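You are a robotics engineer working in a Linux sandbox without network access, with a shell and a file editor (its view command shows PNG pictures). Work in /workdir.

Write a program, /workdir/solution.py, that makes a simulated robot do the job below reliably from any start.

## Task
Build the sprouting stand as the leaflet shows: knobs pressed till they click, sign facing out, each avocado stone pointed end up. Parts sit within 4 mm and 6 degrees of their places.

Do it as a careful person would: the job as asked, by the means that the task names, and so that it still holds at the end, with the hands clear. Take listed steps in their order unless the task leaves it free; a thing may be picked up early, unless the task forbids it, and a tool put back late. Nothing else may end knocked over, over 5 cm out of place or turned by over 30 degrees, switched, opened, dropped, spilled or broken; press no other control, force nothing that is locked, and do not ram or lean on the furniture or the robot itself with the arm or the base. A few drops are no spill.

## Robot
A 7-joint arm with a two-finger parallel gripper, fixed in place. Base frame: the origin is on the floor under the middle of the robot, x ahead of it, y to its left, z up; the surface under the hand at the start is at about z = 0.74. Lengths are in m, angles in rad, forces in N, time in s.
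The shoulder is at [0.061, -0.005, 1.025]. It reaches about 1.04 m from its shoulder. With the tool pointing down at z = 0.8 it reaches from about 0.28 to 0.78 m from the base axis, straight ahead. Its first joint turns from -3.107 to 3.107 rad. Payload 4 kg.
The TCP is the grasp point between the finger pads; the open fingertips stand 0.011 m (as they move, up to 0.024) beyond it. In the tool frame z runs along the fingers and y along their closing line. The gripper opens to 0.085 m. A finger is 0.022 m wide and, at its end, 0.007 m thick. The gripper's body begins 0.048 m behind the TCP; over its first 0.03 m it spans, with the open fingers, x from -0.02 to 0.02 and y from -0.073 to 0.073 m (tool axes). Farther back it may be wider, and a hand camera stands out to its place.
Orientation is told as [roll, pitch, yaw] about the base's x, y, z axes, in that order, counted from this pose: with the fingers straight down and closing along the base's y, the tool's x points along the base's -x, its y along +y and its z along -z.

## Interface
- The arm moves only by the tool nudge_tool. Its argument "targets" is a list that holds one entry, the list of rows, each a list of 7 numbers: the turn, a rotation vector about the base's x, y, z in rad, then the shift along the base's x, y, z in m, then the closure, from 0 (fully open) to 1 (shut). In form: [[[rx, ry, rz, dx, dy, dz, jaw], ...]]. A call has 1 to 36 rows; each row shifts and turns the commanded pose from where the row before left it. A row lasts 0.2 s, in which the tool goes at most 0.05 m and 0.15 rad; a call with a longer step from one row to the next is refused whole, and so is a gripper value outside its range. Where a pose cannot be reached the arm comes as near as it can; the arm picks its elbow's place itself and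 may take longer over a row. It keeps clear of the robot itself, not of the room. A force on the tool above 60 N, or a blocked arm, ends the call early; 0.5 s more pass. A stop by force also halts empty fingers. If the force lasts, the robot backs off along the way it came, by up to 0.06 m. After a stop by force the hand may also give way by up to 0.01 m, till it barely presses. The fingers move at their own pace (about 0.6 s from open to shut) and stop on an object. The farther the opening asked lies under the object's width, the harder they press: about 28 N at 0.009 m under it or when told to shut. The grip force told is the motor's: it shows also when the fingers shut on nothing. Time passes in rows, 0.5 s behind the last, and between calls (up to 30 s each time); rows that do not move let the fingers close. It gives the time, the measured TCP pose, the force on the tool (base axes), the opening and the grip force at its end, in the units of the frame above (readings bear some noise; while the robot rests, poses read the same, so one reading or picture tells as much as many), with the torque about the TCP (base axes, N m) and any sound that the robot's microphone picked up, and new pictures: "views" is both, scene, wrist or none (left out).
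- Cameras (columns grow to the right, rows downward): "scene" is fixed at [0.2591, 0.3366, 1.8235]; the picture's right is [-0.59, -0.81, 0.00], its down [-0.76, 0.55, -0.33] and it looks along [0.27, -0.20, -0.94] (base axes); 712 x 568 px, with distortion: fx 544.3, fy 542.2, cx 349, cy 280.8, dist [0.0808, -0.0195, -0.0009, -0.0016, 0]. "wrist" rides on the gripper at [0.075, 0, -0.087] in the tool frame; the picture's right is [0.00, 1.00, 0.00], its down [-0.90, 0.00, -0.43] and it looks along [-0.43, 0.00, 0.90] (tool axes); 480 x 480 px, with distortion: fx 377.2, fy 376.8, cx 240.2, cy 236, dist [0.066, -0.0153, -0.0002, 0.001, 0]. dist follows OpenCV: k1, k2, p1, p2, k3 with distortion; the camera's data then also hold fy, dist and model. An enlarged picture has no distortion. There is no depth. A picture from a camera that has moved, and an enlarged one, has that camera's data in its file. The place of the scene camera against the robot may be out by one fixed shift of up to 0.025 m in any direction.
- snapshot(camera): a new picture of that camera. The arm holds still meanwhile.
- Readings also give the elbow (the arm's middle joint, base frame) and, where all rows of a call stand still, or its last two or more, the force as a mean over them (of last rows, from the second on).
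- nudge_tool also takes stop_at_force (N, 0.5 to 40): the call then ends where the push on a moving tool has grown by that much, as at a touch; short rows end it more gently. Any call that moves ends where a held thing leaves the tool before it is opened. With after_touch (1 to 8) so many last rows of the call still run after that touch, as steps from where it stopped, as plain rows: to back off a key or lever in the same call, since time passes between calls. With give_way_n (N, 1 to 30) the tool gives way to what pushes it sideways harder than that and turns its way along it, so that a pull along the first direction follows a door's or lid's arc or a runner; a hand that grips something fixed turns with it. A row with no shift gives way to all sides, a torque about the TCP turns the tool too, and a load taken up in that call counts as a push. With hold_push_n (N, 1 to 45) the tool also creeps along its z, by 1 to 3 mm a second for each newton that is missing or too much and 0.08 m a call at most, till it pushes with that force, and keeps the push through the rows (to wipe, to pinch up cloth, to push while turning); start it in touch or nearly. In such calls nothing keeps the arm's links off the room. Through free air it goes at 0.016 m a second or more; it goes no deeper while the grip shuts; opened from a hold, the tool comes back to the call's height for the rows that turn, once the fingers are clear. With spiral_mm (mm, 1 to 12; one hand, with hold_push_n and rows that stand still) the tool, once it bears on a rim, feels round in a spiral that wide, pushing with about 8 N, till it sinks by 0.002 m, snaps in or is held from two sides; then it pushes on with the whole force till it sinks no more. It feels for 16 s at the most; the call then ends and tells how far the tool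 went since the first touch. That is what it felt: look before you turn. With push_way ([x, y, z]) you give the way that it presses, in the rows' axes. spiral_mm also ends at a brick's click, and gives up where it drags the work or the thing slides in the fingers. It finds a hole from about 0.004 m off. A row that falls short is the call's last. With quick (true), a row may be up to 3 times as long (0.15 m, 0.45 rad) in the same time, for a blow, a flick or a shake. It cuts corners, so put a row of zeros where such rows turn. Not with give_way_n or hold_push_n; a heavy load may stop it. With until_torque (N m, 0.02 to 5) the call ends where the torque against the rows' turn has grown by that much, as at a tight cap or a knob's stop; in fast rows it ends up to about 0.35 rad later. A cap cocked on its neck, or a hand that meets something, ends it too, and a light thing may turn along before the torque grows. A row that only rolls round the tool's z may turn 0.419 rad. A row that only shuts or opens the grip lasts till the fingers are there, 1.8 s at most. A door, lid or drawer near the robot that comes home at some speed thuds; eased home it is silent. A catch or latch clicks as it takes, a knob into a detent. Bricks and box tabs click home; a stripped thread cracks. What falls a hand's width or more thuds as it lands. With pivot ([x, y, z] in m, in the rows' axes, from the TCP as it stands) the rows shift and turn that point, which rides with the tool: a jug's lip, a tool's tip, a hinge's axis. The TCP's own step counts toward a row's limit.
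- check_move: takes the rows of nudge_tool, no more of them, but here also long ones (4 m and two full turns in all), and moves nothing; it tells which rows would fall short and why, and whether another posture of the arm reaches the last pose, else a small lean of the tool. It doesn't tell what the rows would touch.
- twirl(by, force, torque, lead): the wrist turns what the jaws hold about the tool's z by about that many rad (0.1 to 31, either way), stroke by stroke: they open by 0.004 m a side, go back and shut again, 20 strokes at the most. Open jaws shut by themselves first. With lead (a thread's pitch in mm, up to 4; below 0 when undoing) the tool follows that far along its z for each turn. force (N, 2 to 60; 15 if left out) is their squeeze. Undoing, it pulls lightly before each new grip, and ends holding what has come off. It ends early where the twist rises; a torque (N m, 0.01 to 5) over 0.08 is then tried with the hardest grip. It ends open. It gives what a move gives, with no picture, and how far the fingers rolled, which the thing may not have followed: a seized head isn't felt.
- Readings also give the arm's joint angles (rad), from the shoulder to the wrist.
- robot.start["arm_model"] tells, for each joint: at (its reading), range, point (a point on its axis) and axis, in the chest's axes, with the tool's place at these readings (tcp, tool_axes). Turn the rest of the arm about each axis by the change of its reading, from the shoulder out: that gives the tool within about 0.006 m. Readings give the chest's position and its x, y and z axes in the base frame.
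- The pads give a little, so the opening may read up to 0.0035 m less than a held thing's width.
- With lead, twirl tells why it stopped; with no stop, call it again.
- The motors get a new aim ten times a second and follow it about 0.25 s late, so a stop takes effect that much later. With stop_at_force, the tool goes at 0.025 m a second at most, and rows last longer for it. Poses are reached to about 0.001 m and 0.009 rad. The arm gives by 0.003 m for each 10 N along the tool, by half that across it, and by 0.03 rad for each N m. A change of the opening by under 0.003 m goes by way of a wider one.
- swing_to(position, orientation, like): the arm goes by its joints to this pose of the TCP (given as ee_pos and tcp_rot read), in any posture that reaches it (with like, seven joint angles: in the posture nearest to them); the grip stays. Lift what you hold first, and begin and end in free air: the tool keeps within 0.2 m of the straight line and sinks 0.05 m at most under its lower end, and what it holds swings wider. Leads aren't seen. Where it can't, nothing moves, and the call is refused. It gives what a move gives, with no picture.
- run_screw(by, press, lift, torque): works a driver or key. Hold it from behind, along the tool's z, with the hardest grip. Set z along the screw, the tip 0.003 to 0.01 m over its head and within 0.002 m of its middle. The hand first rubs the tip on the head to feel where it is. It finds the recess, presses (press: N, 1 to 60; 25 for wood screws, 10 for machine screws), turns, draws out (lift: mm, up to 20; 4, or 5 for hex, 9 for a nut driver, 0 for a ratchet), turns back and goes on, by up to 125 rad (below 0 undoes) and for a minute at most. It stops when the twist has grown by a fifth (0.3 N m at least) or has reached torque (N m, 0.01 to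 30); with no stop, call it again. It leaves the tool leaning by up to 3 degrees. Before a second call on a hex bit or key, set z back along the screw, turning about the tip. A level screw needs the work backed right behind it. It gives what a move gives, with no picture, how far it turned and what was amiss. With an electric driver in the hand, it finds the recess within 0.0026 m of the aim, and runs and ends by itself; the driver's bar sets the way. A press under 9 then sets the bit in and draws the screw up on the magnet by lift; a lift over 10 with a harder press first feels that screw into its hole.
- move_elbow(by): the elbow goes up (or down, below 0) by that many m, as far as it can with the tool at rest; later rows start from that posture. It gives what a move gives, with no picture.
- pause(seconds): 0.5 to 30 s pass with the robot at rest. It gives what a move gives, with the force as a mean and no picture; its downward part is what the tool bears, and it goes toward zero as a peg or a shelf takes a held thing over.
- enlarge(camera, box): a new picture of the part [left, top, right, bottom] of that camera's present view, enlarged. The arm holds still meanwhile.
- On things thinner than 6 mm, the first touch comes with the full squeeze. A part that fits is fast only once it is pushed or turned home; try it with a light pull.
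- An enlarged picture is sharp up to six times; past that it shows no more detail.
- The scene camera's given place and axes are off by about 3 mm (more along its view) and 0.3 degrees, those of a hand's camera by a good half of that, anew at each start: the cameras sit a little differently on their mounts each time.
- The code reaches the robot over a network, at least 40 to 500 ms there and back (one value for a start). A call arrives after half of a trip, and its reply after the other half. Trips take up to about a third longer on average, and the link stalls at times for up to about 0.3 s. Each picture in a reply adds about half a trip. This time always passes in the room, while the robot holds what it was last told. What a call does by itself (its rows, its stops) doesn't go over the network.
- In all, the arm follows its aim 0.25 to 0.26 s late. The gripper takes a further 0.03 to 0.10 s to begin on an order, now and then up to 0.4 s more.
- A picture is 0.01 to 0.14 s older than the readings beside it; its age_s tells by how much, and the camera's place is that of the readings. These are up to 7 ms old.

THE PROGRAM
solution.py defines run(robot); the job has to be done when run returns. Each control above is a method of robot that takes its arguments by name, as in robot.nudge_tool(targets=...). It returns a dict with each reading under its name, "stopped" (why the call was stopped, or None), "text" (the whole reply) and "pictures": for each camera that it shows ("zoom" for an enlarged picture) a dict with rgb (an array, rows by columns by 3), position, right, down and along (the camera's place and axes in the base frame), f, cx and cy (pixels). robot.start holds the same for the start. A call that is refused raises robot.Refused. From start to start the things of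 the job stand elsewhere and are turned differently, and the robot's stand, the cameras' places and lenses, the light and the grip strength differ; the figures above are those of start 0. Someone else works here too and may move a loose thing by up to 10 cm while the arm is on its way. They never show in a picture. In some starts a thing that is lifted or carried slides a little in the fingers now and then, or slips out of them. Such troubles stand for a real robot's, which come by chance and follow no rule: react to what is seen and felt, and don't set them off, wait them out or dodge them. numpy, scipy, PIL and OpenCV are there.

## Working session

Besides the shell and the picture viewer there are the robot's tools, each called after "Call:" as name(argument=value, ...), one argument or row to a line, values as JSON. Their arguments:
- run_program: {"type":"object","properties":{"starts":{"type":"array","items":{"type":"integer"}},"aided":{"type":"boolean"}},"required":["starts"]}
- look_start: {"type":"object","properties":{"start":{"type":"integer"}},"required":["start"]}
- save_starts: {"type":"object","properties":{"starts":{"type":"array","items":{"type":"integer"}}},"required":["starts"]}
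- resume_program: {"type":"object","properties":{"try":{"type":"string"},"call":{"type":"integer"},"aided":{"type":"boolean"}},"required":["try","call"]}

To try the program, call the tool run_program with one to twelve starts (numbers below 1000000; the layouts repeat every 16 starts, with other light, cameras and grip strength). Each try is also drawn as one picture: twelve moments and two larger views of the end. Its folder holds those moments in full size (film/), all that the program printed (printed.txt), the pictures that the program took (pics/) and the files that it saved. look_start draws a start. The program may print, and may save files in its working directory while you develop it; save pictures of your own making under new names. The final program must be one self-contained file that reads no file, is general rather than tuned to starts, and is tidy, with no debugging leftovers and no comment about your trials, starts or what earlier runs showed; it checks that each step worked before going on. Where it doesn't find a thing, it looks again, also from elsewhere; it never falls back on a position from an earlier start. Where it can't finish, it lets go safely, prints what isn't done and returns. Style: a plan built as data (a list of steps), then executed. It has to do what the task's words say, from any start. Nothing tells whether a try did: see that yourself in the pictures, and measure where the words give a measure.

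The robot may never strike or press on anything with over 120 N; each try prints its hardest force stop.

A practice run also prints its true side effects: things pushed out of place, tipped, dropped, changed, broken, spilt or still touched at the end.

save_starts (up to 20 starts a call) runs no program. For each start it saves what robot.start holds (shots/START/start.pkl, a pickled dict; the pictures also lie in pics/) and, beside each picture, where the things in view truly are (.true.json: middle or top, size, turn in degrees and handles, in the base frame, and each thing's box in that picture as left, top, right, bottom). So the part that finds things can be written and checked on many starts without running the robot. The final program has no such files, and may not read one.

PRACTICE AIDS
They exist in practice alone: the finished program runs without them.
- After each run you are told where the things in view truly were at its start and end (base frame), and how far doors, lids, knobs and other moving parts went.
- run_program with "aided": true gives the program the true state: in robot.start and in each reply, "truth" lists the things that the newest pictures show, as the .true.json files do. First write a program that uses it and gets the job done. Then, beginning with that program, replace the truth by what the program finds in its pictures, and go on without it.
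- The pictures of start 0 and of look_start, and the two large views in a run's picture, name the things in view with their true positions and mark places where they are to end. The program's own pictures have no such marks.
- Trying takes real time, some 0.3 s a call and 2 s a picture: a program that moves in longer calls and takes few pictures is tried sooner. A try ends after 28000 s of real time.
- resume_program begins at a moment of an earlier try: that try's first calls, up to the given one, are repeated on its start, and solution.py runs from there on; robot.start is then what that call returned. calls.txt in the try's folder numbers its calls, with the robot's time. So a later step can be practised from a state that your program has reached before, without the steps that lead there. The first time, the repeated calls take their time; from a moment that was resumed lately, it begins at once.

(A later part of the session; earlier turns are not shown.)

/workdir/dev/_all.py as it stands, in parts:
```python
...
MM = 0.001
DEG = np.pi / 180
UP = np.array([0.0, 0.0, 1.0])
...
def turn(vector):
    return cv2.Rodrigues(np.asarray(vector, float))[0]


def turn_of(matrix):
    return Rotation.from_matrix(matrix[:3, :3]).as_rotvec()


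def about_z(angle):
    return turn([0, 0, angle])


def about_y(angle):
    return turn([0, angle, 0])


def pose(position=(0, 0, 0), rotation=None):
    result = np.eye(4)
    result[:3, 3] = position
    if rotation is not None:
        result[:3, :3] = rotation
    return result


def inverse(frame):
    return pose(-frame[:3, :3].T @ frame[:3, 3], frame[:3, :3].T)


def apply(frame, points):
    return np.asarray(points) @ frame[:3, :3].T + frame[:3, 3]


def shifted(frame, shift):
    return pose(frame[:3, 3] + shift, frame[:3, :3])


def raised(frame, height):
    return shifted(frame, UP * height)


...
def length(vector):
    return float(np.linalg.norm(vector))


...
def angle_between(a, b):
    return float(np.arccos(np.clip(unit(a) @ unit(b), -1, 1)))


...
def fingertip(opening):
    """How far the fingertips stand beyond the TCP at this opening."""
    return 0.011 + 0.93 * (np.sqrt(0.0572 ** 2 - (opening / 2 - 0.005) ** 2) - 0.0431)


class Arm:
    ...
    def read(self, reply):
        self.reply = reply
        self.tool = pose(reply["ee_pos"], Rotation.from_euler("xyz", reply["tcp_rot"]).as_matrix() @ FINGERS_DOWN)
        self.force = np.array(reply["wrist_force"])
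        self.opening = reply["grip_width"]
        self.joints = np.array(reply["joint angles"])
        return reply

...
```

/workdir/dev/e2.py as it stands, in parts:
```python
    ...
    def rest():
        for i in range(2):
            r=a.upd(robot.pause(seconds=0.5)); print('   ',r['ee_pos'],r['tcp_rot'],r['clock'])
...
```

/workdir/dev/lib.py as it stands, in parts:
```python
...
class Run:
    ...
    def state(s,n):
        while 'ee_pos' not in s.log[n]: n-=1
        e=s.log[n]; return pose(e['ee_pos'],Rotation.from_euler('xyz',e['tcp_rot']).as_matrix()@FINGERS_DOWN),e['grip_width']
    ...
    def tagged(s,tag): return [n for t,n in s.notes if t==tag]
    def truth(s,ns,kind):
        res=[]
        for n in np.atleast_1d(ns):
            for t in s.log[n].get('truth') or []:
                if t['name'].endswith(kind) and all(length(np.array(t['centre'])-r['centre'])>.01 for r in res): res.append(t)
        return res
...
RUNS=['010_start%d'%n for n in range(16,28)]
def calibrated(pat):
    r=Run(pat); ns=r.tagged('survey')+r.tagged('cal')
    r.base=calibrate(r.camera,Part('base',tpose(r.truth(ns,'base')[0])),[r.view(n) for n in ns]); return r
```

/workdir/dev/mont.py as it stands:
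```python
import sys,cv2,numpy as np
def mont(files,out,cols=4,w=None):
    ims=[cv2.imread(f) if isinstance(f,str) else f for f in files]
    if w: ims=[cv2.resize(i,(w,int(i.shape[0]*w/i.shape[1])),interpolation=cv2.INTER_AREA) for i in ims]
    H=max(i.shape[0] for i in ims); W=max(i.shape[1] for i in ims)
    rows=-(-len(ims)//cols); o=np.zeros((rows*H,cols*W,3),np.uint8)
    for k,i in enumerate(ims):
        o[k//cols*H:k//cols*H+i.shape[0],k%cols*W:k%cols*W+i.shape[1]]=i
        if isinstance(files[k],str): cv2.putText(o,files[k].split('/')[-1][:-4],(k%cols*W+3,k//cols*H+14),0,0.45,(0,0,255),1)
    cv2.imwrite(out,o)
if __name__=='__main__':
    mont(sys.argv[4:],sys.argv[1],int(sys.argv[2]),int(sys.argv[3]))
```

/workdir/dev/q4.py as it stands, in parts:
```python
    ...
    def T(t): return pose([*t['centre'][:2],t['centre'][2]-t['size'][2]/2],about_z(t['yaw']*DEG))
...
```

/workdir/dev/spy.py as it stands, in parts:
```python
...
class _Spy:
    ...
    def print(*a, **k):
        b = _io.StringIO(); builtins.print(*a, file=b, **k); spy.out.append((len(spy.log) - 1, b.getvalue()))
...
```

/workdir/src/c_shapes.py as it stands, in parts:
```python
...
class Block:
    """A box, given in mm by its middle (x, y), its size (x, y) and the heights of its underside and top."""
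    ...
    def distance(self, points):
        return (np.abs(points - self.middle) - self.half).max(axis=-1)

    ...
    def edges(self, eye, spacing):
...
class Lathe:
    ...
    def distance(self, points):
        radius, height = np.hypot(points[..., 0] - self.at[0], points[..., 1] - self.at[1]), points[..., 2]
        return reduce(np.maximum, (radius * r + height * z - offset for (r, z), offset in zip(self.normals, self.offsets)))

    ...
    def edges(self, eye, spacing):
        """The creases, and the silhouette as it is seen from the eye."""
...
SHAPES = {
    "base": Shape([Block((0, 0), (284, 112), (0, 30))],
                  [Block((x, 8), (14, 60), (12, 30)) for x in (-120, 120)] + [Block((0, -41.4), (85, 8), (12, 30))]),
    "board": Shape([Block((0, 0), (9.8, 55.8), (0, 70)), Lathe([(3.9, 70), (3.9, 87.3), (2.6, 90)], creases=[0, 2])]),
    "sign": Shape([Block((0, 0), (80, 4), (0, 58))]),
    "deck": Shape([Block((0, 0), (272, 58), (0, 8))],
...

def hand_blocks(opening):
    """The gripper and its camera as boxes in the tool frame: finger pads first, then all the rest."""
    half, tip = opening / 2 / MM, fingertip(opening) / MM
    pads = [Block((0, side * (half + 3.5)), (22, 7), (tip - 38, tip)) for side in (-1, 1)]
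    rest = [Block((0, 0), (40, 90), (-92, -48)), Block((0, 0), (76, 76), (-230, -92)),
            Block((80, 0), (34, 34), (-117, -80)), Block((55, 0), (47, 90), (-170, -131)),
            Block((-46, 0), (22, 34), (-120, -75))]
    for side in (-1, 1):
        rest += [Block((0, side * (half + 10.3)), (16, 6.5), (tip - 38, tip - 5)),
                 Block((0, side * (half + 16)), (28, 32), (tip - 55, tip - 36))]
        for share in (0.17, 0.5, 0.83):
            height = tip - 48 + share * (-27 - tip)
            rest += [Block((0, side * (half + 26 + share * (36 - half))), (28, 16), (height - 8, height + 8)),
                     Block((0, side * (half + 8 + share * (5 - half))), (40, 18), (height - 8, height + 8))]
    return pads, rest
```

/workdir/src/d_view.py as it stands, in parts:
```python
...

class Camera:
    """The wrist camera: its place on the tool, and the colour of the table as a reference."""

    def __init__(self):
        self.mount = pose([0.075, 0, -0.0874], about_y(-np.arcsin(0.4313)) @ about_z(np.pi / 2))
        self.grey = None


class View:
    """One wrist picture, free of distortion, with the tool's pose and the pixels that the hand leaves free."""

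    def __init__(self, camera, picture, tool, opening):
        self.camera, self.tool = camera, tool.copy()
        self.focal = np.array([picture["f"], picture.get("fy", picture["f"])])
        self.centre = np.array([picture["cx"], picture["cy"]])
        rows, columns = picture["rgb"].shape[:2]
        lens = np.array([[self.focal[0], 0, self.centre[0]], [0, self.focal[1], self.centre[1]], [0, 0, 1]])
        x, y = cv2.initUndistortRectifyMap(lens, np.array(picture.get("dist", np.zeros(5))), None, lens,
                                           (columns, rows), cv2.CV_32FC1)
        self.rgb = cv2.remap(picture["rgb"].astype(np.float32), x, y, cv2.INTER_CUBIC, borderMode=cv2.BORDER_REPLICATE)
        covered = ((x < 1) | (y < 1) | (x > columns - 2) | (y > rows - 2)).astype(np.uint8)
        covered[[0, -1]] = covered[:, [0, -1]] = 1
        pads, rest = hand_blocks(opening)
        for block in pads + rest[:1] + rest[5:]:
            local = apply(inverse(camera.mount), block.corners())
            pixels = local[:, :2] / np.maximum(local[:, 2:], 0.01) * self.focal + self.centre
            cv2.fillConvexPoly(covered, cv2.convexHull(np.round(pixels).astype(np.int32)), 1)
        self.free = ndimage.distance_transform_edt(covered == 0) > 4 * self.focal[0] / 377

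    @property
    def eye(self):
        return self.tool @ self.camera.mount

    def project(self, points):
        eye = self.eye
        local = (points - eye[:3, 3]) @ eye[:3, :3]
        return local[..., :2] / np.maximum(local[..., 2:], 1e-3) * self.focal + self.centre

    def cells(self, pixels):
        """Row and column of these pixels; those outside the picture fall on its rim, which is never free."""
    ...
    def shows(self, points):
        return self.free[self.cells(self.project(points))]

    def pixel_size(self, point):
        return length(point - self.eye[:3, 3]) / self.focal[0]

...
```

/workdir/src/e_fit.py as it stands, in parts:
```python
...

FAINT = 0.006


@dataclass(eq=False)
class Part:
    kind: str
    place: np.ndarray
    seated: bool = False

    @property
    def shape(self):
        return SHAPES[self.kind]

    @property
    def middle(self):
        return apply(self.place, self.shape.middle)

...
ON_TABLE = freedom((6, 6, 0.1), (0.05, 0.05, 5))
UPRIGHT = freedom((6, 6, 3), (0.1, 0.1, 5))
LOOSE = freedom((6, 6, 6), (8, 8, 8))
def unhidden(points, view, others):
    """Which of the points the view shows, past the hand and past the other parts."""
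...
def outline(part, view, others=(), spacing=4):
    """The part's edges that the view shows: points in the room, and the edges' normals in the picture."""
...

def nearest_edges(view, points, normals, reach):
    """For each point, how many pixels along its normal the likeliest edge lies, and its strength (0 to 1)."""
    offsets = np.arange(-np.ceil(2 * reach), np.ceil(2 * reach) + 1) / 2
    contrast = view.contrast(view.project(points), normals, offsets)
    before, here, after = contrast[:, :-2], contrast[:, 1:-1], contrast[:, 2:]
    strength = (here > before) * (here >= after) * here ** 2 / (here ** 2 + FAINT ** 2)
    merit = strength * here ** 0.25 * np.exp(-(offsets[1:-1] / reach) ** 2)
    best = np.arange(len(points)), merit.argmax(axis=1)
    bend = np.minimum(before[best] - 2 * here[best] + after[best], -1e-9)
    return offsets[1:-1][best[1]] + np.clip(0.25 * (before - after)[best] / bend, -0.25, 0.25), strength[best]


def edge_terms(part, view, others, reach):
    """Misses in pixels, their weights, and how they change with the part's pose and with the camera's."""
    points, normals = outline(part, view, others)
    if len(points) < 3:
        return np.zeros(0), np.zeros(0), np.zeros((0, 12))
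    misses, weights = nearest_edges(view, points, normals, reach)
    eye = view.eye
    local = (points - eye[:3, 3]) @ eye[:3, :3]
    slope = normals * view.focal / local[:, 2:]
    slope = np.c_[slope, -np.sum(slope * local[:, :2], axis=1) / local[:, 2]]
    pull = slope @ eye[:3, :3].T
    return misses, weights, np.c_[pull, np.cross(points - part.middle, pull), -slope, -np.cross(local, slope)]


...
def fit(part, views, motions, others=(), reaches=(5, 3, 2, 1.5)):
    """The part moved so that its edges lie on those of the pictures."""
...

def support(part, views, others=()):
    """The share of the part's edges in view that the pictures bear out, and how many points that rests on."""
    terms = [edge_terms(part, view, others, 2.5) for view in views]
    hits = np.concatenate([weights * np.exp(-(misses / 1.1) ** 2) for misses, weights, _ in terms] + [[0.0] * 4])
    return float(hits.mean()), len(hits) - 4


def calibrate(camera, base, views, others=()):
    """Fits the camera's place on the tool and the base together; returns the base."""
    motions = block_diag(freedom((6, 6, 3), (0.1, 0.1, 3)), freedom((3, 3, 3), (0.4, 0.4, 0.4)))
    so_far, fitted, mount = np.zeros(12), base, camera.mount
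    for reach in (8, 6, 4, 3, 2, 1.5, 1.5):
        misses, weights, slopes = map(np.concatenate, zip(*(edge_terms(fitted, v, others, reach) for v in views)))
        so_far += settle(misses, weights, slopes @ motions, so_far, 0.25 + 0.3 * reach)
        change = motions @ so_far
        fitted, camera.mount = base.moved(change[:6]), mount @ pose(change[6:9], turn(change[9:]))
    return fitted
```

```bash
cd /workdir && python3 - <<'EOF'
s=open('src/d_view.py').read()
s=s.replace('''class Camera:''','''FAINT = 0.006
TAN = ((0.09, 0.17, -1.2), (0.28, 0.50, 0.6))
COLOURS = {  # least and greatest log(red / green), log(green / blue) and log brightness, against the table's
    "table": ((-0.03, -0.03, -0.6), (0.03, 0.035, 0.3)),
    "base": ((0.19, 0.15, -1.2), (0.36, 0.46, 0.35)),
    "board": TAN,
    "rack": TAN,
    "sign": ((-0.15, -0.15, -5.0), (0.25, 0.45, -0.85)),
    "deck": ((-0.40, 0.15, -1.2), (-0.08, 0.70, 0.6)),
    "knob": ((0.38, -0.10, -2.0), (1.60, 0.26, 0.3)),
    "collar": ((0.02, 0.03, -0.35), (0.10, 0.18, 0.8)),
    "stone": ((0.31, 0.26, -1.5), (0.60, 0.60, 0.0)),
}


class Camera:''')
s=s.replace('''        self.grey = None
''','''        self.grey = None

    def balance(self, views):
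        """Takes the commonest hue of these pictures for that of the table."""
        hues = np.vstack([view.logs[view.free][::7, :2] for view in views])
        self.grey = np.median(hues, axis=0)
        for spread in (0.1, 0.05, 0.03, 0.02):
            self.grey = np.median(hues[np.abs(hues - self.grey).max(axis=1) < spread], axis=0)
''')
s=s.replace('''        self.free = ndimage.distance_transform_edt(covered == 0) > 4 * self.focal[0] / 377
''','''        self.free = ndimage.distance_transform_edt(covered == 0) > 0.01 * self.focal[0]
        self.masks = {}
''')
s+='''
    @cached_property
    def logs(self):
        red, green, blue = np.log(cv2.GaussianBlur(self.rgb, (0, 0), 1).clip(0) + 6).transpose(2, 0, 1)
        return np.stack([red - green, green - blue, green], axis=-1)

    @cached_property
    def colours(self):
        colours = self.logs - np.r_[self.camera.grey, 0].astype(np.float32)
        table = self.free & (np.abs(colours[..., :2]).max(axis=2) < 0.03)
        colours[..., 2] -= np.median(colours[..., 2][table if table.mean() > 0.03 else self.free])
        return colours

    def coloured(self, kind):
        """The pixels that have this kind's colour."""
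        if kind not in self.masks:
            self.masks[kind] = (cv2.inRange(self.colours, *COLOURS[kind]) > 0) & self.free
        return self.masks[kind]

    @cached_property
    def edge_maps(self):
        """For eight directions of the normal, how clearly an edge lies within two pixels, above the clutter."""
        smooth = cv2.GaussianBlur(self.rgb, (0, 0), 0.8)
        across, down = (cv2.Sobel(smooth, -1, *order) / 8 for order in ((1, 0), (0, 1)))
        level = np.linalg.norm(cv2.GaussianBlur(self.rgb, (0, 0), 2), axis=2) + 60
        maps = []
        for angle in np.arange(8) * np.pi / 8:
            c, s = np.cos(angle), np.sin(angle)
            line = cv2.line(np.zeros((7, 7), np.float32), (round(3 - 3 * s), round(3 + 3 * c)),
                            (round(3 + 3 * s), round(3 - 3 * c)), 1)
            normal, tangent = (np.linalg.norm(cv2.filter2D(np.float32(a) * across + np.float32(b) * down, -1,
                                                           line / line.sum()), axis=2) for a, b in ((c, s), (-s, c)))
            contrast = np.maximum(normal - 1.5 * tangent, 0) / level
            near = cv2.dilate(contrast ** 2 / (contrast ** 2 + FAINT ** 2), np.ones((3, 3)))
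            near = cv2.GaussianBlur(near, (0, 0), 1)
            maps.append((near - 0.8 * cv2.blur(near, (25, 25))) * self.free)
        return np.stack(maps).astype(np.float16)
'''
s=s.replace("for block in pads + rest[:1] + rest[5:]:","for block in pads + rest:").replace("pads, rest = hand_blocks(opening)\n        for block in pads + rest:","for block in finger_blocks(opening):")
open('src/d_view.py','w').write(s)
s=open('src/c_shapes.py').read()
a=s.index("def hand_blocks")
s=s[:a]+'''HAND_BLOCKS = [Block((0, 0), (40, 90), (-92, -48)), Block((0, 0), (76, 76), (-200, -92)),
               Block((0, 0), (90, 90), (-350, -200)), Block((80, 0), (34, 34), (-117, -80)),
               Block((55, 0), (47, 90), (-170, -131)), Block((-46, 0), (22, 34), (-120, -75))]


def finger_blocks(opening):
    """The fingers as boxes in the tool frame, the two pads first."""
    half, tip = opening / 2 / MM, fingertip(opening) / MM
    sizes = [(half + 3.5, (22, 7), (tip - 38, tip)), (half + 10.3, (16, 6.5), (tip - 38, tip - 5)),
             (half + 12, (28, 24), (tip - 46, tip - 36)), (half + 16, (28, 32), (tip - 55, tip - 43))]
    for share in (0.17, 0.5, 0.83):
        height = tip - 48 - share * (27 + tip)
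        sizes += [(half + 26 + share * (36 - half), (28, 16), (height - 8, height + 8)),
                  (half + 10 + share * (5 - half), (38, 14), (height - 11, height + 4))]
    return [Block((0, side * y), size, heights) for y, size, heights in sizes for side in (-1, 1)]
'''
open('src/c_shapes.py','w').write(s)
s=open('src/e_fit.py').read()
s=s.replace("FAINT = 0.006\n\n\n","")
open('src/e_fit.py','w').write(s)
EOF
cat > src/f_find.py <<'EOF'


# ---------------------------------------------------------------- finding parts

WORK_AREA = np.array([[0.17, -0.42], [1.0, 0.8]])
LYING = {"board": [about_y(np.pi / 2)], "sign": [turn([np.pi / 2, 0, 0])], "knob": [about_y(87 * DEG)],
         "beaker": [about_y(np.pi / 2)], "collar": [about_y(62 * DEG), about_y(np.pi / 2)],
         "stone": [about_y(np.pi / 2)]}


def yawed(shape, rotations):
    """These rotations at all headings, in steps that suit the shape's size."""
    count = int(np.clip(shape.radius / (1.1 * MM), 12, 90))
    return [about_z(yaw) @ rotation for rotation in rotations
            for yaw in np.arange(1 if shape.round and abs(rotation[2, 2]) > 0.999 else count) * 2 * np.pi / count]


def attitudes(kind, tier):
    """Rotations and heights over the table to try: as laid out (tier 0), fallen flat (1), fallen anyhow (2)."""
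    shape = SHAPES[kind]
    if tier == 0:
        levels = {"board": [5], "sign": [5], "deck": [2, 13], "stone": [0, 4]}.get(kind, [0])
        rotations = yawed(shape, [np.eye(3)])
        return rotations[:(len(rotations) + 1) // 2], np.array(levels) * MM
    flat = [np.eye(3)] + LYING.get(kind, []) + [about_y(np.pi)] * shape.round
    if tier == 1:
        return yawed(shape, flat), np.array([0, 14, 30]) * MM
    if shape.round:
        return yawed(shape, [about_y(angle * DEG) for angle in range(0, 181, 18)]), np.array([0, 14, 30, 90]) * MM
    tilts = [turn(np.eye(3)[axis] * angle * DEG) for axis in (0, 1) for angle in (-72, -54, -36, -18, 18, 36, 54, 72)]
    tilts = tilts[1:7] + [about_y(angle * DEG) for angle in (-18, -9, 9, 18)] if kind == "deck" else tilts
    return yawed(shape, [tilt @ flat[-1] for tilt in tilts]), np.array([0, 14, 30]) * MM


def colour_share(kind, points, views):
    """For sets of points (last axis but one), the share of their sightings that have this kind's colour."""
    hits = sightings = 0
    for view in views:
        cells = view.cells(view.project(points))
        hits, sightings = hits + view.coloured(kind)[cells].sum(axis=-1), sightings + view.free[cells].sum(axis=-1)
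    return hits / np.maximum(sightings, 0.6 * points.shape[-2])


def edge_share(part, shifts, views):
    """How well the edges of the part, shifted by each of these, meet edges in the pictures."""
    total, weight = np.zeros(len(shifts)), np.zeros(len(shifts))
    for view in views:
        spacing = max(part.shape.radius / 6, 3 * MM)
        points, tangents = part.shape.edges(apply(inverse(part.place), view.eye[:3, 3]), spacing)
        points, tangents = apply(part.place, points), tangents @ part.place[:3, :3].T
        way = view.project(points + MM * tangents) - view.project(points)
        sizes = np.minimum(np.linalg.norm(way, axis=1) * view.pixel_size(part.middle) / MM, 1)
        bins = np.round(np.arctan2(way[:, 0], -way[:, 1]) * 8 / np.pi).astype(int) % 8
        rows, columns = view.cells(view.project(points + shifts[:, None]))
        total += view.edge_maps[bins, rows, columns] @ sizes / sizes.sum()
        weight += view.free[rows, columns] @ sizes / sizes.sum()
    return total / (weight + 0.5)


def guesses(kind, views, table, tier, area):
    """The best coarse matches, as (score, part), the best first."""
    shape, found = SHAPES[kind], []
    rotations, levels = attitudes(kind, tier)
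    step = 4 * MM if shape.radius < 0.08 else 7 * MM
    for corner in product(*(np.arange(low, high, 0.14) for low, high in area.T)):
        centre = np.array([*np.add(corner, 0.07), table])
        spots = np.mgrid[-0.07:0.0699:step, -0.07:0.0699:step, 0:1].reshape(3, -1).T
        seeing = [view for view in views if view.shows(centre + spots[::37]).mean() > 0.15]
        seeing = sorted(seeing, key=lambda view: -view.shows(centre + spots[::37]).mean())[:4]
        if seeing and not shape.clear:
            around = np.mgrid[-1:2, -1:2, 0:1].reshape(3, -1).T * min(shape.size[:2].max() / 2.5, 0.026)
            spots = spots[np.any([colour_share(kind, centre + spots[:, None] + around + UP * height, seeing) > 0.06
                                  for height in (levels[:, None] + [0.005, shape.middle[2]]).ravel()], axis=0)]
        for rotation, level in product(rotations, levels) if seeing and len(spots) else ():
            place = pose(centre - rotation @ shape.middle, rotation)
            part = Part(kind, raised(place, table + level - apply(place, shape.hull)[:, 2].min()))
            shifts, scores = spots, np.zeros(len(spots))
            if not shape.clear:
                scores = colour_share(kind, apply(part.place, shape.inside[:16]) + shifts[:, None], seeing)
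                shifts, scores = shifts[scores > 0.45], 0.5 * scores[scores > 0.45]
            if len(shifts):
                scores = scores + edge_share(part, shifts, seeing)
                for _ in range(3):
                    best = scores.argmax()
                    found.append((scores[best], Part(kind, shifted(part.place, shifts[best]))))
                    scores[np.linalg.norm(shifts - shifts[best], axis=1) < 0.02] = -1
    return sorted(found, key=lambda guess: -guess[0])


def overlap(part, other):
    """Whether the two would take up the same room."""
    if length(part.middle - other.middle) > part.shape.radius + other.shape.radius:
        return False
    depth = other.distance(apply(part.place, part.shape.inside))
    if part.kind == other.kind:
        return length(part.middle - other.middle) < 0.8 * part.shape.size.min() or (depth < 0).mean() > 0.1
    return (depth < -2 * MM).mean() > 0.35


def belief(part, views, others):
    """How well the pictures bear out the part, by edges and colour; None if they hardly show its place."""
    share, count = support(part, views, others)
    if count < 15:
        return None
    if not part.shape.clear:
        points = apply(part.place, part.shape.inside)
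        hits = np.concatenate([view.coloured(part.kind)[view.cells(view.project(points))][unhidden(points, view, others)]
                               for view in views] + [[0.5]])
        share *= min(1.0, hits.mean() / 0.6)
    return share


def search(kind, views, table, others, tier=0, area=WORK_AREA):
    """Fitted candidates that leave the known parts their room, as (belief, part), the best first."""
    tried, results = [], []
    for score, guess in guesses(kind, views, table, tier, area):
        near = [other for other in tried if length(other.middle - guess.middle) < 0.015]
        if (len(near) >= (2, 8, 12)[tier] or any(overlap(guess, other) for other in others)
                or any(length(turn_of(other.place[:3, :3].T @ guess.place[:3, :3])) < 0.3 for other in near)):
            continue
        if len(tried) >= (12, 30, 40)[tier] or score < 0.12:
            break
        tried.append(guess)
        seeing = [view for view in views if view.shows(apply(guess.place, guess.shape.inside)).mean() > 0.3]
        motions = LOOSE if tier or kind == "deck" else UPRIGHT if kind in ("stone", "base") else ON_TABLE
        part = fit(guess, seeing, motions, others, (7, 5, 3, 2, 1.5))
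        results.append((belief(part, seeing, others) or 0.0, part))
    kept = []
    for share, part in sorted(results, key=lambda result: -result[0]):
        if not any(overlap(part, other) for other in [*others, *(other for _, other in kept)]):
            kept.append((share, part))
    return kept
EOF
cd dev; sed -i "s/    r=Run(pat); ns=r.tagged('survey')+r.tagged('cal')/    r=Run(pat); ns=r.tagged('survey')+r.tagged('cal'); r.camera.balance([r.view(n) for n in r.tagged('survey')])/" lib.py
cat > t7.py <<'EOF'
from lib import *
from multiprocessing import Pool
def job(p):
    cv2.setNumThreads(1)
    r=calibrated(p); ns=r.tagged('survey'); V=[r.view(n) for n in ns]; others=[]; o=p[-2:]; T0=time.time()
    for k,c in(('base',1),('deck',1),('rack',1),('sign',1),('board',2),('collar',3),('stone',3),('knob',2),('beaker',3)):
        t0=time.time(); res=search(k,V,r.base.place[2,3],others); tr=r.truth(ns,k) if k!='rack' else []
        err=max([min(length(P.middle-t['centre']) for t in tr)*1e3 for s,P in res[:c]] or [99]) if tr else 0
        o+=f" |{k[:3]} "+' '.join('%2.0f'%(s*100) for s,P in res[:c])+'/%2.0f'%(res[c][0]*100 if len(res)>c else 0)+' e%.1f'%err
        others+=[P for s,P in res[:c]]
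    return o+' %.0fs'%(time.time()-T0)
with Pool(2) as P:
    for o in P.imap(job,RUNS): print(o)
EOF
export OMP_NUM_THREADS=1 OPENBLAS_NUM_THREADS=1; python3 t7.py
```

```text
16 |bas 75/ 0 e0.8 |dec 80/22 e1.1 |rac 87/ 0 e0.0 |sig 84/59 e377.5 |boa 70 69/52 e1.0 |col 84 83 49/29 e5.1 |sto 85 81 77/32 e1.4 |kno 88 86/51 e0.6 |bea 62 56 56/54 e117.7 61s
17 |bas 56/51 e508.7 |dec 79/48 e0.9 |rac 74/36 e0.0 |sig 49/44 e393.8 |boa 74 72/40 e0.3 |col 88 83 81/35 e0.8 |sto 85 84 77/31 e2.5 |kno 86 85/27 e0.6 |bea 52 46 45/42 e115.9 69s
18 |bas 66/ 0 e1.0 |dec 84/31 e0.7 |rac 76/45 e0.0 |sig 88/54 e0.8 |boa 74 60/58 e0.8 |col 85 79 78/32 e0.9 |sto 83 82 81/36 e2.8 |kno 85 84/51 e0.5 |bea 58 56 52/46 e500.7 63s
19 |bas 62/ 0 e0.4 |dec 81/31 e1.1 |rac 89/31 e0.0 |sig 77/48 e327.8 |boa 79 75/48 e0.6 |col 81 55 39/38 e280.0 |sto 86 85 84/35 e1.2 |kno 84 83/22 e0.3 |bea 58 51 50/49 e2.6 65s
20 |bas 40/ 0 e53.7 |dec 85/35 e0.6 |rac 87/ 0 e0.0 |sig 52/44 e454.7 |boa 77 68/50 e0.6 |col 86 82 80/33 e0.8 |sto 91 87 80/36 e1.6 |kno 86 85/31 e1.0 |bea 67 60 57/46 e0.8 54s
21 |bas 63/ 0 e1.0 |dec 85/36 e1.2 |rac 91/ 0 e0.0 |sig 79/50 e334.6 |boa 78 77/48 e1.1 |col 85 84 79/47 e0.9 |sto 89 87 87/43 e1.6 |kno 89 88/39 e0.9 |bea 66 59 57/45 e0.7 56s
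22 |bas 65/ 0 e0.8 |dec 80/29 e0.5 |rac 90/ 0 e0.0 |sig 86/78 e217.0 |boa 76 70/48 e0.5 |col 89 85 79/39 e0.9 |sto 88 85 78/29 e1.7 |kno 86 82/38 e1.1 |bea 64 58 53/46 e2.5 49s
23 |bas 65/ 0 e0.5 |dec 81/ 0 e1.3 |rac 89/42 e0.0 |sig 85/43 e1.3 |boa 72 65/52 e1.2 |col 81 77 76/31 e0.8 |sto 79 77 72/27 e1.1 |kno 83 78/42 e0.6 |bea 59 52 47/46 e2.4 49s
24 |bas 66/ 0 e0.4 |dec 84/32 e1.5 |rac 82/41 e0.0 |sig 87/53 e0.7 |boa 73 71/53 e0.9 |col 81 75 72/37 e1.8 |sto 85 81 78/32 e1.2 |kno 84 84/54 e0.7 |bea 59 58 51/51 e430.5 39s
25 |bas 67/ 0 e0.4 |dec 77/32 e0.9 |rac 84/ 0 e0.0 |sig 79/48 e371.5 |boa 76 76/63 e0.8 |col 87 84 81/45 e1.2 |sto 89 86 85/39 e1.5 |kno 84 83/54 e1.4 |bea 69 59 55/45 e3.3 33s
26 |bas 64/ 0 e0.9 |dec 83/41 e0.8 |rac 91/ 0 e0.0 |sig 82/74 e238.9 |boa 75 75/56 e1.1 |col 87 84 83/41 e0.8 |sto 86 86 85/35 e1.4 |kno 89 86/52 e0.9 |bea 67 65 61/48 e0.2 27s
27 |bas 65/ 0 e1.5 |dec 83/ 0 e1.0 |rac 94/ 0 e0.0 |sig 88/80 e1.2 |boa 75 74/48 e1.4 |col 86 85 84/45 e1.1 |sto 89 88 84/36 e2.0 |kno 90 88/50 e0.5 |bea 64 59 50/48 e2.5 28s
```

```bash
cd /workdir && python3 - <<'EOF'
s=open('src/e_fit.py').read()
a=s.index("def nearest_edges"); b=s.index("def edge_terms")
s=s[:a]+'''def edges_across(view, points, normals, reach):
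    """All edges within reach along each point's normal: offsets in pixels, contrasts, and strengths (0 to 1)."""
    offsets = np.arange(-np.ceil(2 * reach), np.ceil(2 * reach) + 1) / 2
    contrast = view.contrast(view.project(points), normals, offsets)
    before, here, after = contrast[:, :-2], contrast[:, 1:-1], contrast[:, 2:]
    between = np.clip(0.25 * (before - after) / np.minimum(before - 2 * here + after, -1e-9), -0.25, 0.25)
    return offsets[1:-1] + between, here, (here > before) * (here >= after) * here ** 2 / (here ** 2 + FAINT ** 2)


def nearest_edges(view, points, normals, reach):
    """For each point, the offset and the strength of the likeliest edge."""
    offsets, contrasts, strengths = edges_across(view, points, normals, reach)
    best = np.arange(len(points)), (strengths * contrasts ** 0.25 * np.exp(-(offsets / reach) ** 2)).argmax(axis=1)
    return offsets[best], strengths[best]


'''+s[b:]
a=s.index("def support"); b=s.index("def calibrate")
s=s[:a]+'''def support(part, views, others=()):
    """The share of the part's edges that the pictures show, less chance hits, and how many points that rests on."""
    total, count = 0.0, 0
    for view in views:
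        points, normals = outline(part, view, others)
        if len(points):
            offsets, _, strengths = edges_across(view, points, normals, 7)
            hits = [(strengths * np.exp(-((offsets - shift) / 1.2) ** 2)).max(axis=1).sum() for shift in (0, -4.5, 4.5)]
            total, count = total + hits[0] - 0.4 * (hits[1] + hits[2]), count + len(points)
    return total / (count + 4), count


'''+s[b:]
open('src/e_fit.py','w').write(s)
s=open('src/d_view.py').read()
a=s.index("TAN ="); b=s.index("class Camera")
s=s[:a]+'''TAN = ((0.07, 0.13, -1.2), (0.28, 0.50, 0.6))
COLOURS = {  # boxes of least and greatest log(red / green), log(green / blue) and log brightness, against the table's
    "table": [((-0.03, -0.03, -0.6), (0.03, 0.035, 0.3))],
    "base": [((0.18, 0.15, -1.2), (0.38, 0.48, 0.35))],
    "board": [TAN],
    "rack": [TAN],
    "sign": [((-0.15, -0.15, -5.0), (0.25, 0.45, -0.85))],
    "deck": [((-0.40, 0.15, -1.2), (-0.08, 0.70, 0.6))],
    "knob": [((0.38, -0.10, -2.0), (1.60, 0.26, 0.3))],
    "beaker": [((-0.04, -0.04, -0.5), (0.04, 0.045, 0.25))],
    "collar": [((0.02, 0.03, -0.35), (0.10, 0.18, 0.8)), ((-0.08, -0.16, 0.14), (0.10, 0.18, 0.8))],
    "stone": [((0.31, 0.26, -1.5), (0.60, 0.60, 0.0))],
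}


'''+s[b:]
s=s.replace("(cv2.inRange(self.colours, *COLOURS[kind]) > 0) & self.free","np.any([cv2.inRange(self.colours, *box) for box in COLOURS[kind]], axis=0) & self.free")
s=s.replace('''        eye = self.eye
        local = (points - eye[:3, 3]) @ eye[:3, :3]
        return local[..., :2] / np.maximum(local[..., 2:], 1e-3) * self.focal + self.centre
''','''        eye = self.eye
        local = (eye[:3, :3].T @ (np.reshape(points, (-1, 3)) - eye[:3, 3]).T)
        pixels = local[:2] / np.maximum(local[2], 1e-3) * self.focal[:, None] + self.centre[:, None]
        return pixels.T.reshape(*np.shape(points)[:-1], 2)
''')
open('src/d_view.py','w').write(s)
s=open('src/f_find.py').read()
s=s.replace("return rotations[:(len(rotations) + 1) // 2], np.array(levels) * MM","return rotations[:len(rotations) if kind == \"base\" else (len(rotations) + 1) // 2], np.array(levels) * MM")
s=s.replace("        if seeing and not shape.clear:","        spots = spots[((centre + spots)[:, :2] < area[1]).all(axis=1)]\n        if seeing and len(spots):")
s=s.replace('''            shifts, scores = spots, np.zeros(len(spots))
            if not shape.clear:
                scores = colour_share(kind, apply(part.place, shape.inside[:16]) + shifts[:, None], seeing)
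                shifts, scores = shifts[scores > 0.45], 0.5 * scores[scores > 0.45]
''','''            shifts = spots
            for count, least in ((5, 0.25), (20, 0.45)):
                scores = colour_share(kind, apply(part.place, shape.inside[:count]) + shifts[:, None], seeing)
                shifts, scores = shifts[scores > least], scores[scores > least] * (0.1 if shape.clear else 0.5)
''')
s=s.replace('''    if not part.shape.clear:
        points = apply(part.place, part.shape.inside)
        hits = np.concatenate([view.coloured(part.kind)[view.cells(view.project(points))][unhidden(points, view, others)]
                               for view in views] + [[0.5]])
        share *= min(1.0, hits.mean() / 0.6)
    return share
''','''    points = apply(part.place, part.shape.inside)
    hits = np.concatenate([view.coloured(part.kind)[view.cells(view.project(points))][unhidden(points, view, others)]
                           for view in views] + [[0.5]])
    return share * min(1.0, hits.mean() / 0.6)
''')
s=s.replace('''def guesses(kind''','''def table_area(views, table):
    """The work area, cut down to the table between its front edge and the wall."""
    grid = np.mgrid[0.1:WORK_AREA[1, 0] + 0.05:0.005, -0.3:0.6:0.01, table:table + 1].reshape(3, -1, 90).transpose(1, 2, 0)
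    on_table = grid[colour_share("table", grid, views) > 0.2, 0, 0]
    return np.array([[on_table.min() + 0.01, WORK_AREA[0, 1]], [on_table.max() - 0.025, WORK_AREA[1, 1]]])


def guesses(kind''')
open('src/f_find.py','w').write(s)
EOF
cd dev; sed -i "s/res=search(k,V,r.base.place\[2,3\],others)/res=search(k,V,r.base.place[2,3],others,0,A)/; s/T0=time.time()$/T0=time.time(); A=table_area(V,.74); o+=str(A[:,0])/" t7.py
export OMP_NUM_THREADS=1 OPENBLAS_NUM_THREADS=1; python3 t7.py
```

```text
16[0.2  0.95] |bas 54/ 0 e0.8 |dec 60/ 7 e1.1 |rac 70/ 0 e0.0 |sig 33/ 9 e0.6 |boa 51 47/35 e1.0 |col 55 51 48/18 e0.6 |sto 65 58 42/15 e4.8 |kno 63 62/31 e0.6 |bea 41 37 33/21 e0.9 33s
17[0.25 1.01] |bas 56/ 0 e0.6 |dec 61/28 e0.9 |rac 54/ 0 e0.0 |sig 39/ 7 e0.8 |boa 52 49/17 e0.3 |col 55 50 49/12 e0.8 |sto 60 57 50/14 e1.5 |kno 65 65/13 e0.7 |bea 35 24 24/19 e2.1 34s
18[0.2  0.95] |bas 52/ 0 e0.9 |dec 62/13 e0.7 |rac 67/18 e0.0 |sig 49/20 e0.8 |boa 52 38/35 e0.8 |col 50 47 43/17 e0.9 |sto 56 54 50/17 e2.1 |kno 58 55/20 e0.5 |bea 38 33 27/17 e1.7 30s
19[0.2  0.95] |bas 50/ 0 e0.4 |dec 55/11 e1.1 |rac 66/ 0 e0.0 |sig 15/11 e646.1 |boa 56 47/19 e0.6 |col 54 47 47/18 e1.0 |sto 55 53 49/12 e1.1 |kno 54 53/11 e0.3 |bea 37 34 31/18 e2.3 32s
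20[0.2  0.95] |bas 54/ 0 e1.4 |dec 61/10 e0.5 |rac 64/ 0 e0.0 |sig  9/ 8 e669.9 |boa 51 44/22 e0.6 |col 52 52 48/20 e0.7 |sto 62 57 51/15 e1.6 |kno 56 56/20 e0.9 |bea 43 37 36/18 e0.7 28s
21[0.2  0.95] |bas 47/ 0 e1.0 |dec 60/13 e1.2 |rac 58/ 0 e0.0 |sig 10/10 e645.7 |boa 54 53/ 0 e1.2 |col 52 48 42/20 e0.9 |sto 60 57 56/18 e1.6 |kno 60 59/20 e0.9 |bea 46 37 30/18 e3.0 28s
22[0.2  0.95] |bas 50/ 0 e0.8 |dec 57/15 e0.4 |rac 59/ 0 e0.0 |sig 49/ 8 e1.1 |boa 49 41/30 e1.4 |col 59 54 46/17 e0.9 |sto 65 61 47/10 e1.7 |kno 61 55/20 e1.1 |bea 50 43 34/16 e0.6 29s
23[0.2  0.95] |bas 54/ 0 e0.5 |dec 64/10 e1.3 |rac 65/23 e0.0 |sig 49/13 e1.3 |boa 49 40/23 e1.2 |col 47 42 40/15 e0.8 |sto 53 51 45/13 e1.0 |kno 63 54/22 e0.6 |bea 46 36 28/17 e2.5 29s
24[0.2  0.95] |bas 51/ 0 e0.3 |dec 47/10 e3.9 |rac 58/25 e0.0 |sig 48/19 e0.7 |boa 42 40/27 e3.8 |col 50 43 37/16 e1.8 |sto 56 53 48/17 e1.8 |kno 56 56/26 e0.7 |bea 39 37 29/15 e1.1 44s
25[0.2  0.95] |bas 48/ 0 e0.3 |dec 49/14 e0.8 |rac 61/ 0 e0.0 |sig 31/11 e1.1 |boa 48 47/22 e0.8 |col 52 51 51/18 e1.2 |sto 59 55 54/17 e1.3 |kno 49 42/35 e1.4 |bea 45 34 30/17 e3.1 51s
26[0.2  0.95] |bas 53/ 0 e0.9 |dec 59/22 e0.8 |rac 67/ 0 e0.0 |sig 42/21 e0.5 |boa 52 49/31 e1.1 |col 53 53 49/15 e0.8 |sto 59 54 53/14 e1.4 |kno 59 57/24 e0.9 |bea 45 43 40/26 e0.2 41s
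27[0.2  0.95] |bas 52/ 0 e1.7 |dec 57/15 e1.0 |rac 57/ 0 e0.0 |sig 45/17 e1.2 |boa 50 50/17 e1.4 |col 52 50 49/17 e1.1 |sto 61 54 54/11 e2.0 |kno 58 58/24 e0.5 |bea 43 35 34/22 e2.8 37s
```

```bash
cd /workdir/dev && cat > t8.py <<'EOF'
from lib import *
for p in RUNS:
    r=Run(p); o=p[-2:]
    for n in r.tagged('hand_stone'):
        k=n
        while 'stop_at_force' not in r.log[k]['kw']: k+=1
        def st(m):
            c=[t for t in r.log[m].get('truth') or [] if t['name'].endswith('stone')]
            return min(c,key=lambda t:length(t['centre']-r.state(k)[0][:3,3])) if c else dict(tilt=-1,centre=[0,0,0])
        T=r.state(k)[0]
        o+=f" | lean{angle_between(T[:3,2],-UP)/DEG:3.0f} t"+','.join(str(st(m)['tilt']) for m in(n,k,k+1,k+2,len(r.log)-1))+' z'+','.join('%d'%round(st(m)['centre'][2]*1e3-880) for m in(k,k+1))+' '+('S' if r.log[k]['stopped'] else '-')
    print(o)
EOF
python3 t8.py; cd ..; python3 dev/calls.py 010_start19 101 106 knob;  python3 dev/calls.py 010_start22 52 58 board; python3 dev/calls.py 010_start27 85 91 deck
```

```text
16 | lean  0 t1,1,1,1,1 z2,1 S | lean  0 t2,2,4,4,4 z2,2 S | lean 20 t1,1,1,1,1 z3,1 S
17 | lean  0 t1,1,1,1,1 z2,1 S | lean  0 t2,2,4,4,4 z3,1 S | lean 20 t1,1,1,1,1 z-2,1 -
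18 | lean  0 t1,1,2,2,2 z2,1 S | lean  5 t0,1,4,4,4 z2,1 S | lean 35 t1,1,2,2,2 z2,1 S
19 | lean  0 t1,1,4,4,4 z3,1 S | lean 10 t2,2,3,3,3 z1,1 S | lean 30 t1,1,3,3,3 z2,1 S
20 | lean  0 t1,1,9,9,2 z-2,-82 - | lean  0 t1,1,4,4,4 z3,1 S | lean 10 t0,0,2,2,2 z2,1 S
21 | lean  0 t0,0,2,2,3 z-1,-83 - | lean  0 t1,1,4,4,4 z2,1 S | lean 20 t1,1,3,3,3 z3,1 S
22 | lean  0 t1,1,12,12,12 z-1,-21 - | lean  0 t2,1,25,25,25 z-2,-18 - | lean 15 t1,1,15,12,12 z21,18 S
23 | lean  0 t1,1,15,15,8 z-3,-83 - | lean  0 t2,2,8,8,8 z2,1 S | lean 35 t1,1,1,1,1 z2,1 S
24 | lean  0 t1,0,3,3,2 z3,1 S | lean  5 t1,2,5,5,6 z-1,-17 - | lean 25 t0,0,11,11,11 z3,1 S
25 | lean  0 t1,1,4,4,4 z2,1 S | lean  0 t3,3,1,1,1 z3,1 S | lean 25 t1,1,4,4,4 z2,1 S
26 | lean  0 t1,1,6,6,6 z2,1 S | lean  0 t1,1,3,3,3 z2,1 S | lean 30 t0,1,6,6,6 z2,1 S
27 | lean  0 t1,1,2,2,2 z2,1 S | lean  5 t1,1,2,2,2 z2,1 S | lean 30 t1,1,1,1,1 z2,1 S
101 nudge3 t177 [414.5  98.7 871.1] F[0.8 0.4 0.6] w21.5   | [411  95 854] y113 t0
102 nudge3 t178 [414.5  98.6 872.4] F[-0.3 -0.8  0.4] w21.5   | [411  95 855] y113 t0
103 nudge4 stop_=6 t180 [414.8  98.6 858.6] F[ 0.1 -0.7 -0.6] w21.5 in row 4: the force on the tool changed by a snap | [411  95 841] y113 t0
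104 nudge1 t181 [413.7  99.  858.8] F[0.1 0.  0.2] w30.3   | [411  95 841] y113 t0
105 nudge2 t182 [416.5  97.6 908.4] F[ 1.   0.6 -0.3] w30.3   | [411  95 841] y113 t0
106 nudge12 t186 [432.2  -1.7 825.9] F[ 0.6  0.1 -0.6] w39.9   | [431  -3 750] y55 t0
52 nudge3 t84 [488.9 540.9 851.4] F[-0.2  0.  -0.2] w55.6   | [490 542 830] y25 t0
53 nudge16 t88 [510.5 235.9 861.8] F[ 0.4 -1.1  0. ] w55.6   | [512 236 840] y9 t0
54 snaps | [512 236 840] y9 t0
55 nudge3 t90 [509.8 236.  839.9] F[ 0.1 -0.7  0.1] w55.6   | [511 236 818] y9 t0
56 nudge3 t91 [510.9 236.  838.9] F[ 0.7  0.6 -0.6] w55.6   | [512 236 817] y9 t0
57 nudge6 stop_=6 t93 [511.2 235.1 834.7] F[-0.1  0.5 -0.4] w55.6 in row 3: the force on the tool changed by a  | [513 236 813] y9 t0
58 nudge2 hold_=10,spira=5,push_=[0, 0, -1] t96 [510.3 234.9 818.6] F[ 0.2 -0.2  0.1] w55.6 in row 2: it sank and bears again, or is hel  | [512 235 797] y9 t0
85 nudge3 t149 [431.8 204.1 860.9] F[ 0.3  0.1 -1.3] w58.0   | [431 204 850] y164 t0
86 nudge3 t150 [431.6 205.2 860.5] F[ 0.7  0.3 -0.9] w58.0   | [431 205 849] y164 t0
87 nudge3 t151 [431.7 204.3 860.4] F[ 0.5  0.  -0.5] w58.0   | [431 204 849] y164 t0
88 nudge6 stop_=6 t152 [431.7 203.9 857. ] F[-0.2  0.5  0.5] w58.0 in row 3: the force on the tool changed by a  | [431 204 846] y164 t1
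89 nudge2 hold_=10,spira=5,push_=[0, 0, -1] t170 [437.4 203.8 857.6] F[-1.  -1.1  7.3] w58.0   | [437 204 847] y165 t1
90 nudge1 t171 [437.4 203.7 857.3] F[0.6 0.4 0.3] w66.0   | [443 269 760] y164 t35
91 nudge2 t172 [438.4 203.9 905.8] F[0.4 0.3 0.7] w66.0   | [443 270 760] y165 t34
```

```bash
cd /workdir/dev && cat > t9.py <<'EOF'
from lib import *
D={}
for p in RUNS:
    r=Run(p); prev=None; pn=None
    for n,e in enumerate(r.log):
        if 'ee_pos' not in e: continue
        if prev is not None and e['call']=='nudge_tool' and not e['stopped'] :
            rows=np.array(e['kw']['targets'][0]); cmd=rows[:,3:6].sum(0); d=(np.array(e['ee_pos'])-prev['ee_pos']-cmd)*1e3
            rot=turn_of(r.state(n)[0][:3,:3]@r.state(pn)[0][:3,:3].T@turn(-rows[:,:3].sum(0)))*1e3
            pr=np.array(prev['kw']['targets'][0]) if 'targets' in prev['kw'] else np.zeros((1,7))
            pk='afterstop' if prev['stopped'] else 'after_rest%d'%min(2,(np.abs(pr[::-1,:6]).sum(1)>0).argmax() if np.abs(pr[:,:6]).sum() else 2)
            k='zero' if not np.abs(rows[:,:6]).sum() else 'trim' if length(cmd)<.004 else 'vertical' if length(cmd[:2])<.0005 else 'other'
            if 'stop_at_force' in e['kw']: k+='_slow'
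            D.setdefault((k,pk),[]).append(np.r_[d,rot])
        prev=e; pn=n
for k,v in sorted(D.items()):
    v=np.array(v); print(k,len(v),'rms',np.sqrt((v**2).mean(0)),'med',np.median(np.abs(v),0)[:3])
S=[]
for p in RUNS:
    r=Run(p)
    for n,e in enumerate(r.log):
        if 'stop_at_force' in e['kw'] and e['stopped']:
            a=r.state(n-1)[0]; b=r.state(n)[0]; S.append(np.r_[(b-a)[:2,3]*1e3,turn_of(b[:3,:3]@a[:3,:3].T)*1e3])
print('insertions',np.std(S,0),np.median(np.abs(S),0))
EOF
python3 t9.py; grep -A5 "== stone" ../runs/010_start26/out.txt | cut -c1-80 | grep -v "^--"
```

```text
('other', 'after_rest0') 349 rms [ 1.54  1.56  1.76 24.95 28.47  6.32] med [0.9  0.9  0.98]
('other', 'after_rest1') 39 rms [1.11 1.13 1.74 3.41 2.86 1.81] med [0.68 0.57 0.5 ]
('other', 'after_rest2') 184 rms [ 1.53  1.48  1.46 14.17 25.42 12.8 ] med [0.9  0.86 0.83]
('other', 'afterstop') 2 rms [ 4.95  1.39  6.77 13.59  8.68  8.74] med [3.61 1.3  5.74]
('other_slow', 'afterstop') 1 rms [ 1.63  0.53 11.28  6.03  6.13  0.47] med [ 1.63  0.53 11.28]
('trim', 'after_rest0') 128 rms [0.59 0.58 0.63 1.54 1.69 1.46] med [0.4  0.4  0.42]
('trim', 'after_rest1') 151 rms [0.53 0.51 0.47 1.51 1.47 1.53] med [0.35 0.36 0.34]
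('trim', 'after_rest2') 373 rms [0.51 0.5  0.55 1.54 1.29 1.24] med [0.38 0.37 0.36]
('vertical', 'after_rest0') 1 rms [0.9  0.3  0.69 1.63 4.83 2.01] med [0.9  0.3  0.69]
('vertical', 'after_rest1') 302 rms [1.29 1.24 2.74 1.98 2.54 1.46] med [0.65 0.7  0.7 ]
('vertical', 'after_rest2') 351 rms [1.04 1.04 1.6  2.32 2.7  1.05] med [0.5 0.5 0.6]
('vertical_slow', 'after_rest0') 5 rms [1.13 0.92 0.65 0.86 0.92 0.9 ] med [0.3 0.9 0.2]
('vertical_slow', 'after_rest1') 1 rms [0.1 0.7 0.5 0.  0.  0. ] med [0.1 0.7 0.5]
('vertical_slow', 'after_rest2') 24 rms [0.89 0.91 1.92 1.66 2.63 0.65] med [0.6  0.7  0.75]
('zero', 'after_rest0') 62 rms [0.24 0.24 0.48 0.85 0.91 1.02] med [0.1 0.1 0.2]
('zero', 'after_rest2') 158 rms [0.27 0.19 0.37 1.19 1.39 1.01] med [0.1 0.  0.1]
('zero', 'afterstop') 142 rms [0.96 1.02 3.41 3.23 3.84 5.79] med [0.1 0.1 0.1]
('zero_slow', 'after_rest0') 5 rms [0.17 0.13 0.26 0.   0.   0.  ] med [0.1 0.1 0.3]
insertions [0.7  0.69 1.39 2.32 1.26] [0.3  0.4  0.07 0.11 0.  ]
[200] == stone [0.388, 0.42, 0.763] lean 0 0.0
[203]   held [ 0.4 -0.3 -0.2] 159.0 0 w 56.1
[204]   held [ 0.3 -0.4  0.1] 159.0 1 w 38.0
[205]   held [ 0.9 -0.6 -0.7] 159.0 1 w 38.0
[207]   held [ 0.4 -0.7 -0.5] -89.0 1 w 38.0
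[210]   depth [ 0.  -0.2 -0.3]
[212] == stone [0.57, 0.43, 0.767] lean 0 0.08
[216]   held [-0.5  0.1 -0.3] -90.0 0 w 56.2
[217]   held [-0.6  0.1 -0.2] -90.0 1 w 38.1
[218]   held [-0.5  0.3 -0.1] -90.0 1 w 38.1
[220]   held [-0.4 -0.3 -0.8] -88.0 1 w 38.1
[226]   depth [ 0.7  0.2 -0.2]
[228] == stone [0.723, 0.491, 0.763] lean 30 1.05
[232]   held [ 0.3 -0.  -0.1] 160.0 0 w 56.0
[233]   held [ 0.2 -0.1  0. ] 160.0 1 w 35.6
[234]   held [ 0.2 -0.2 -0. ] 160.0 1 w 35.6
[236]   held [0.2 0.4 0. ] -133.0 0 w 35.6
[239]   depth [ 0.2 -0.4 -0.2]
```

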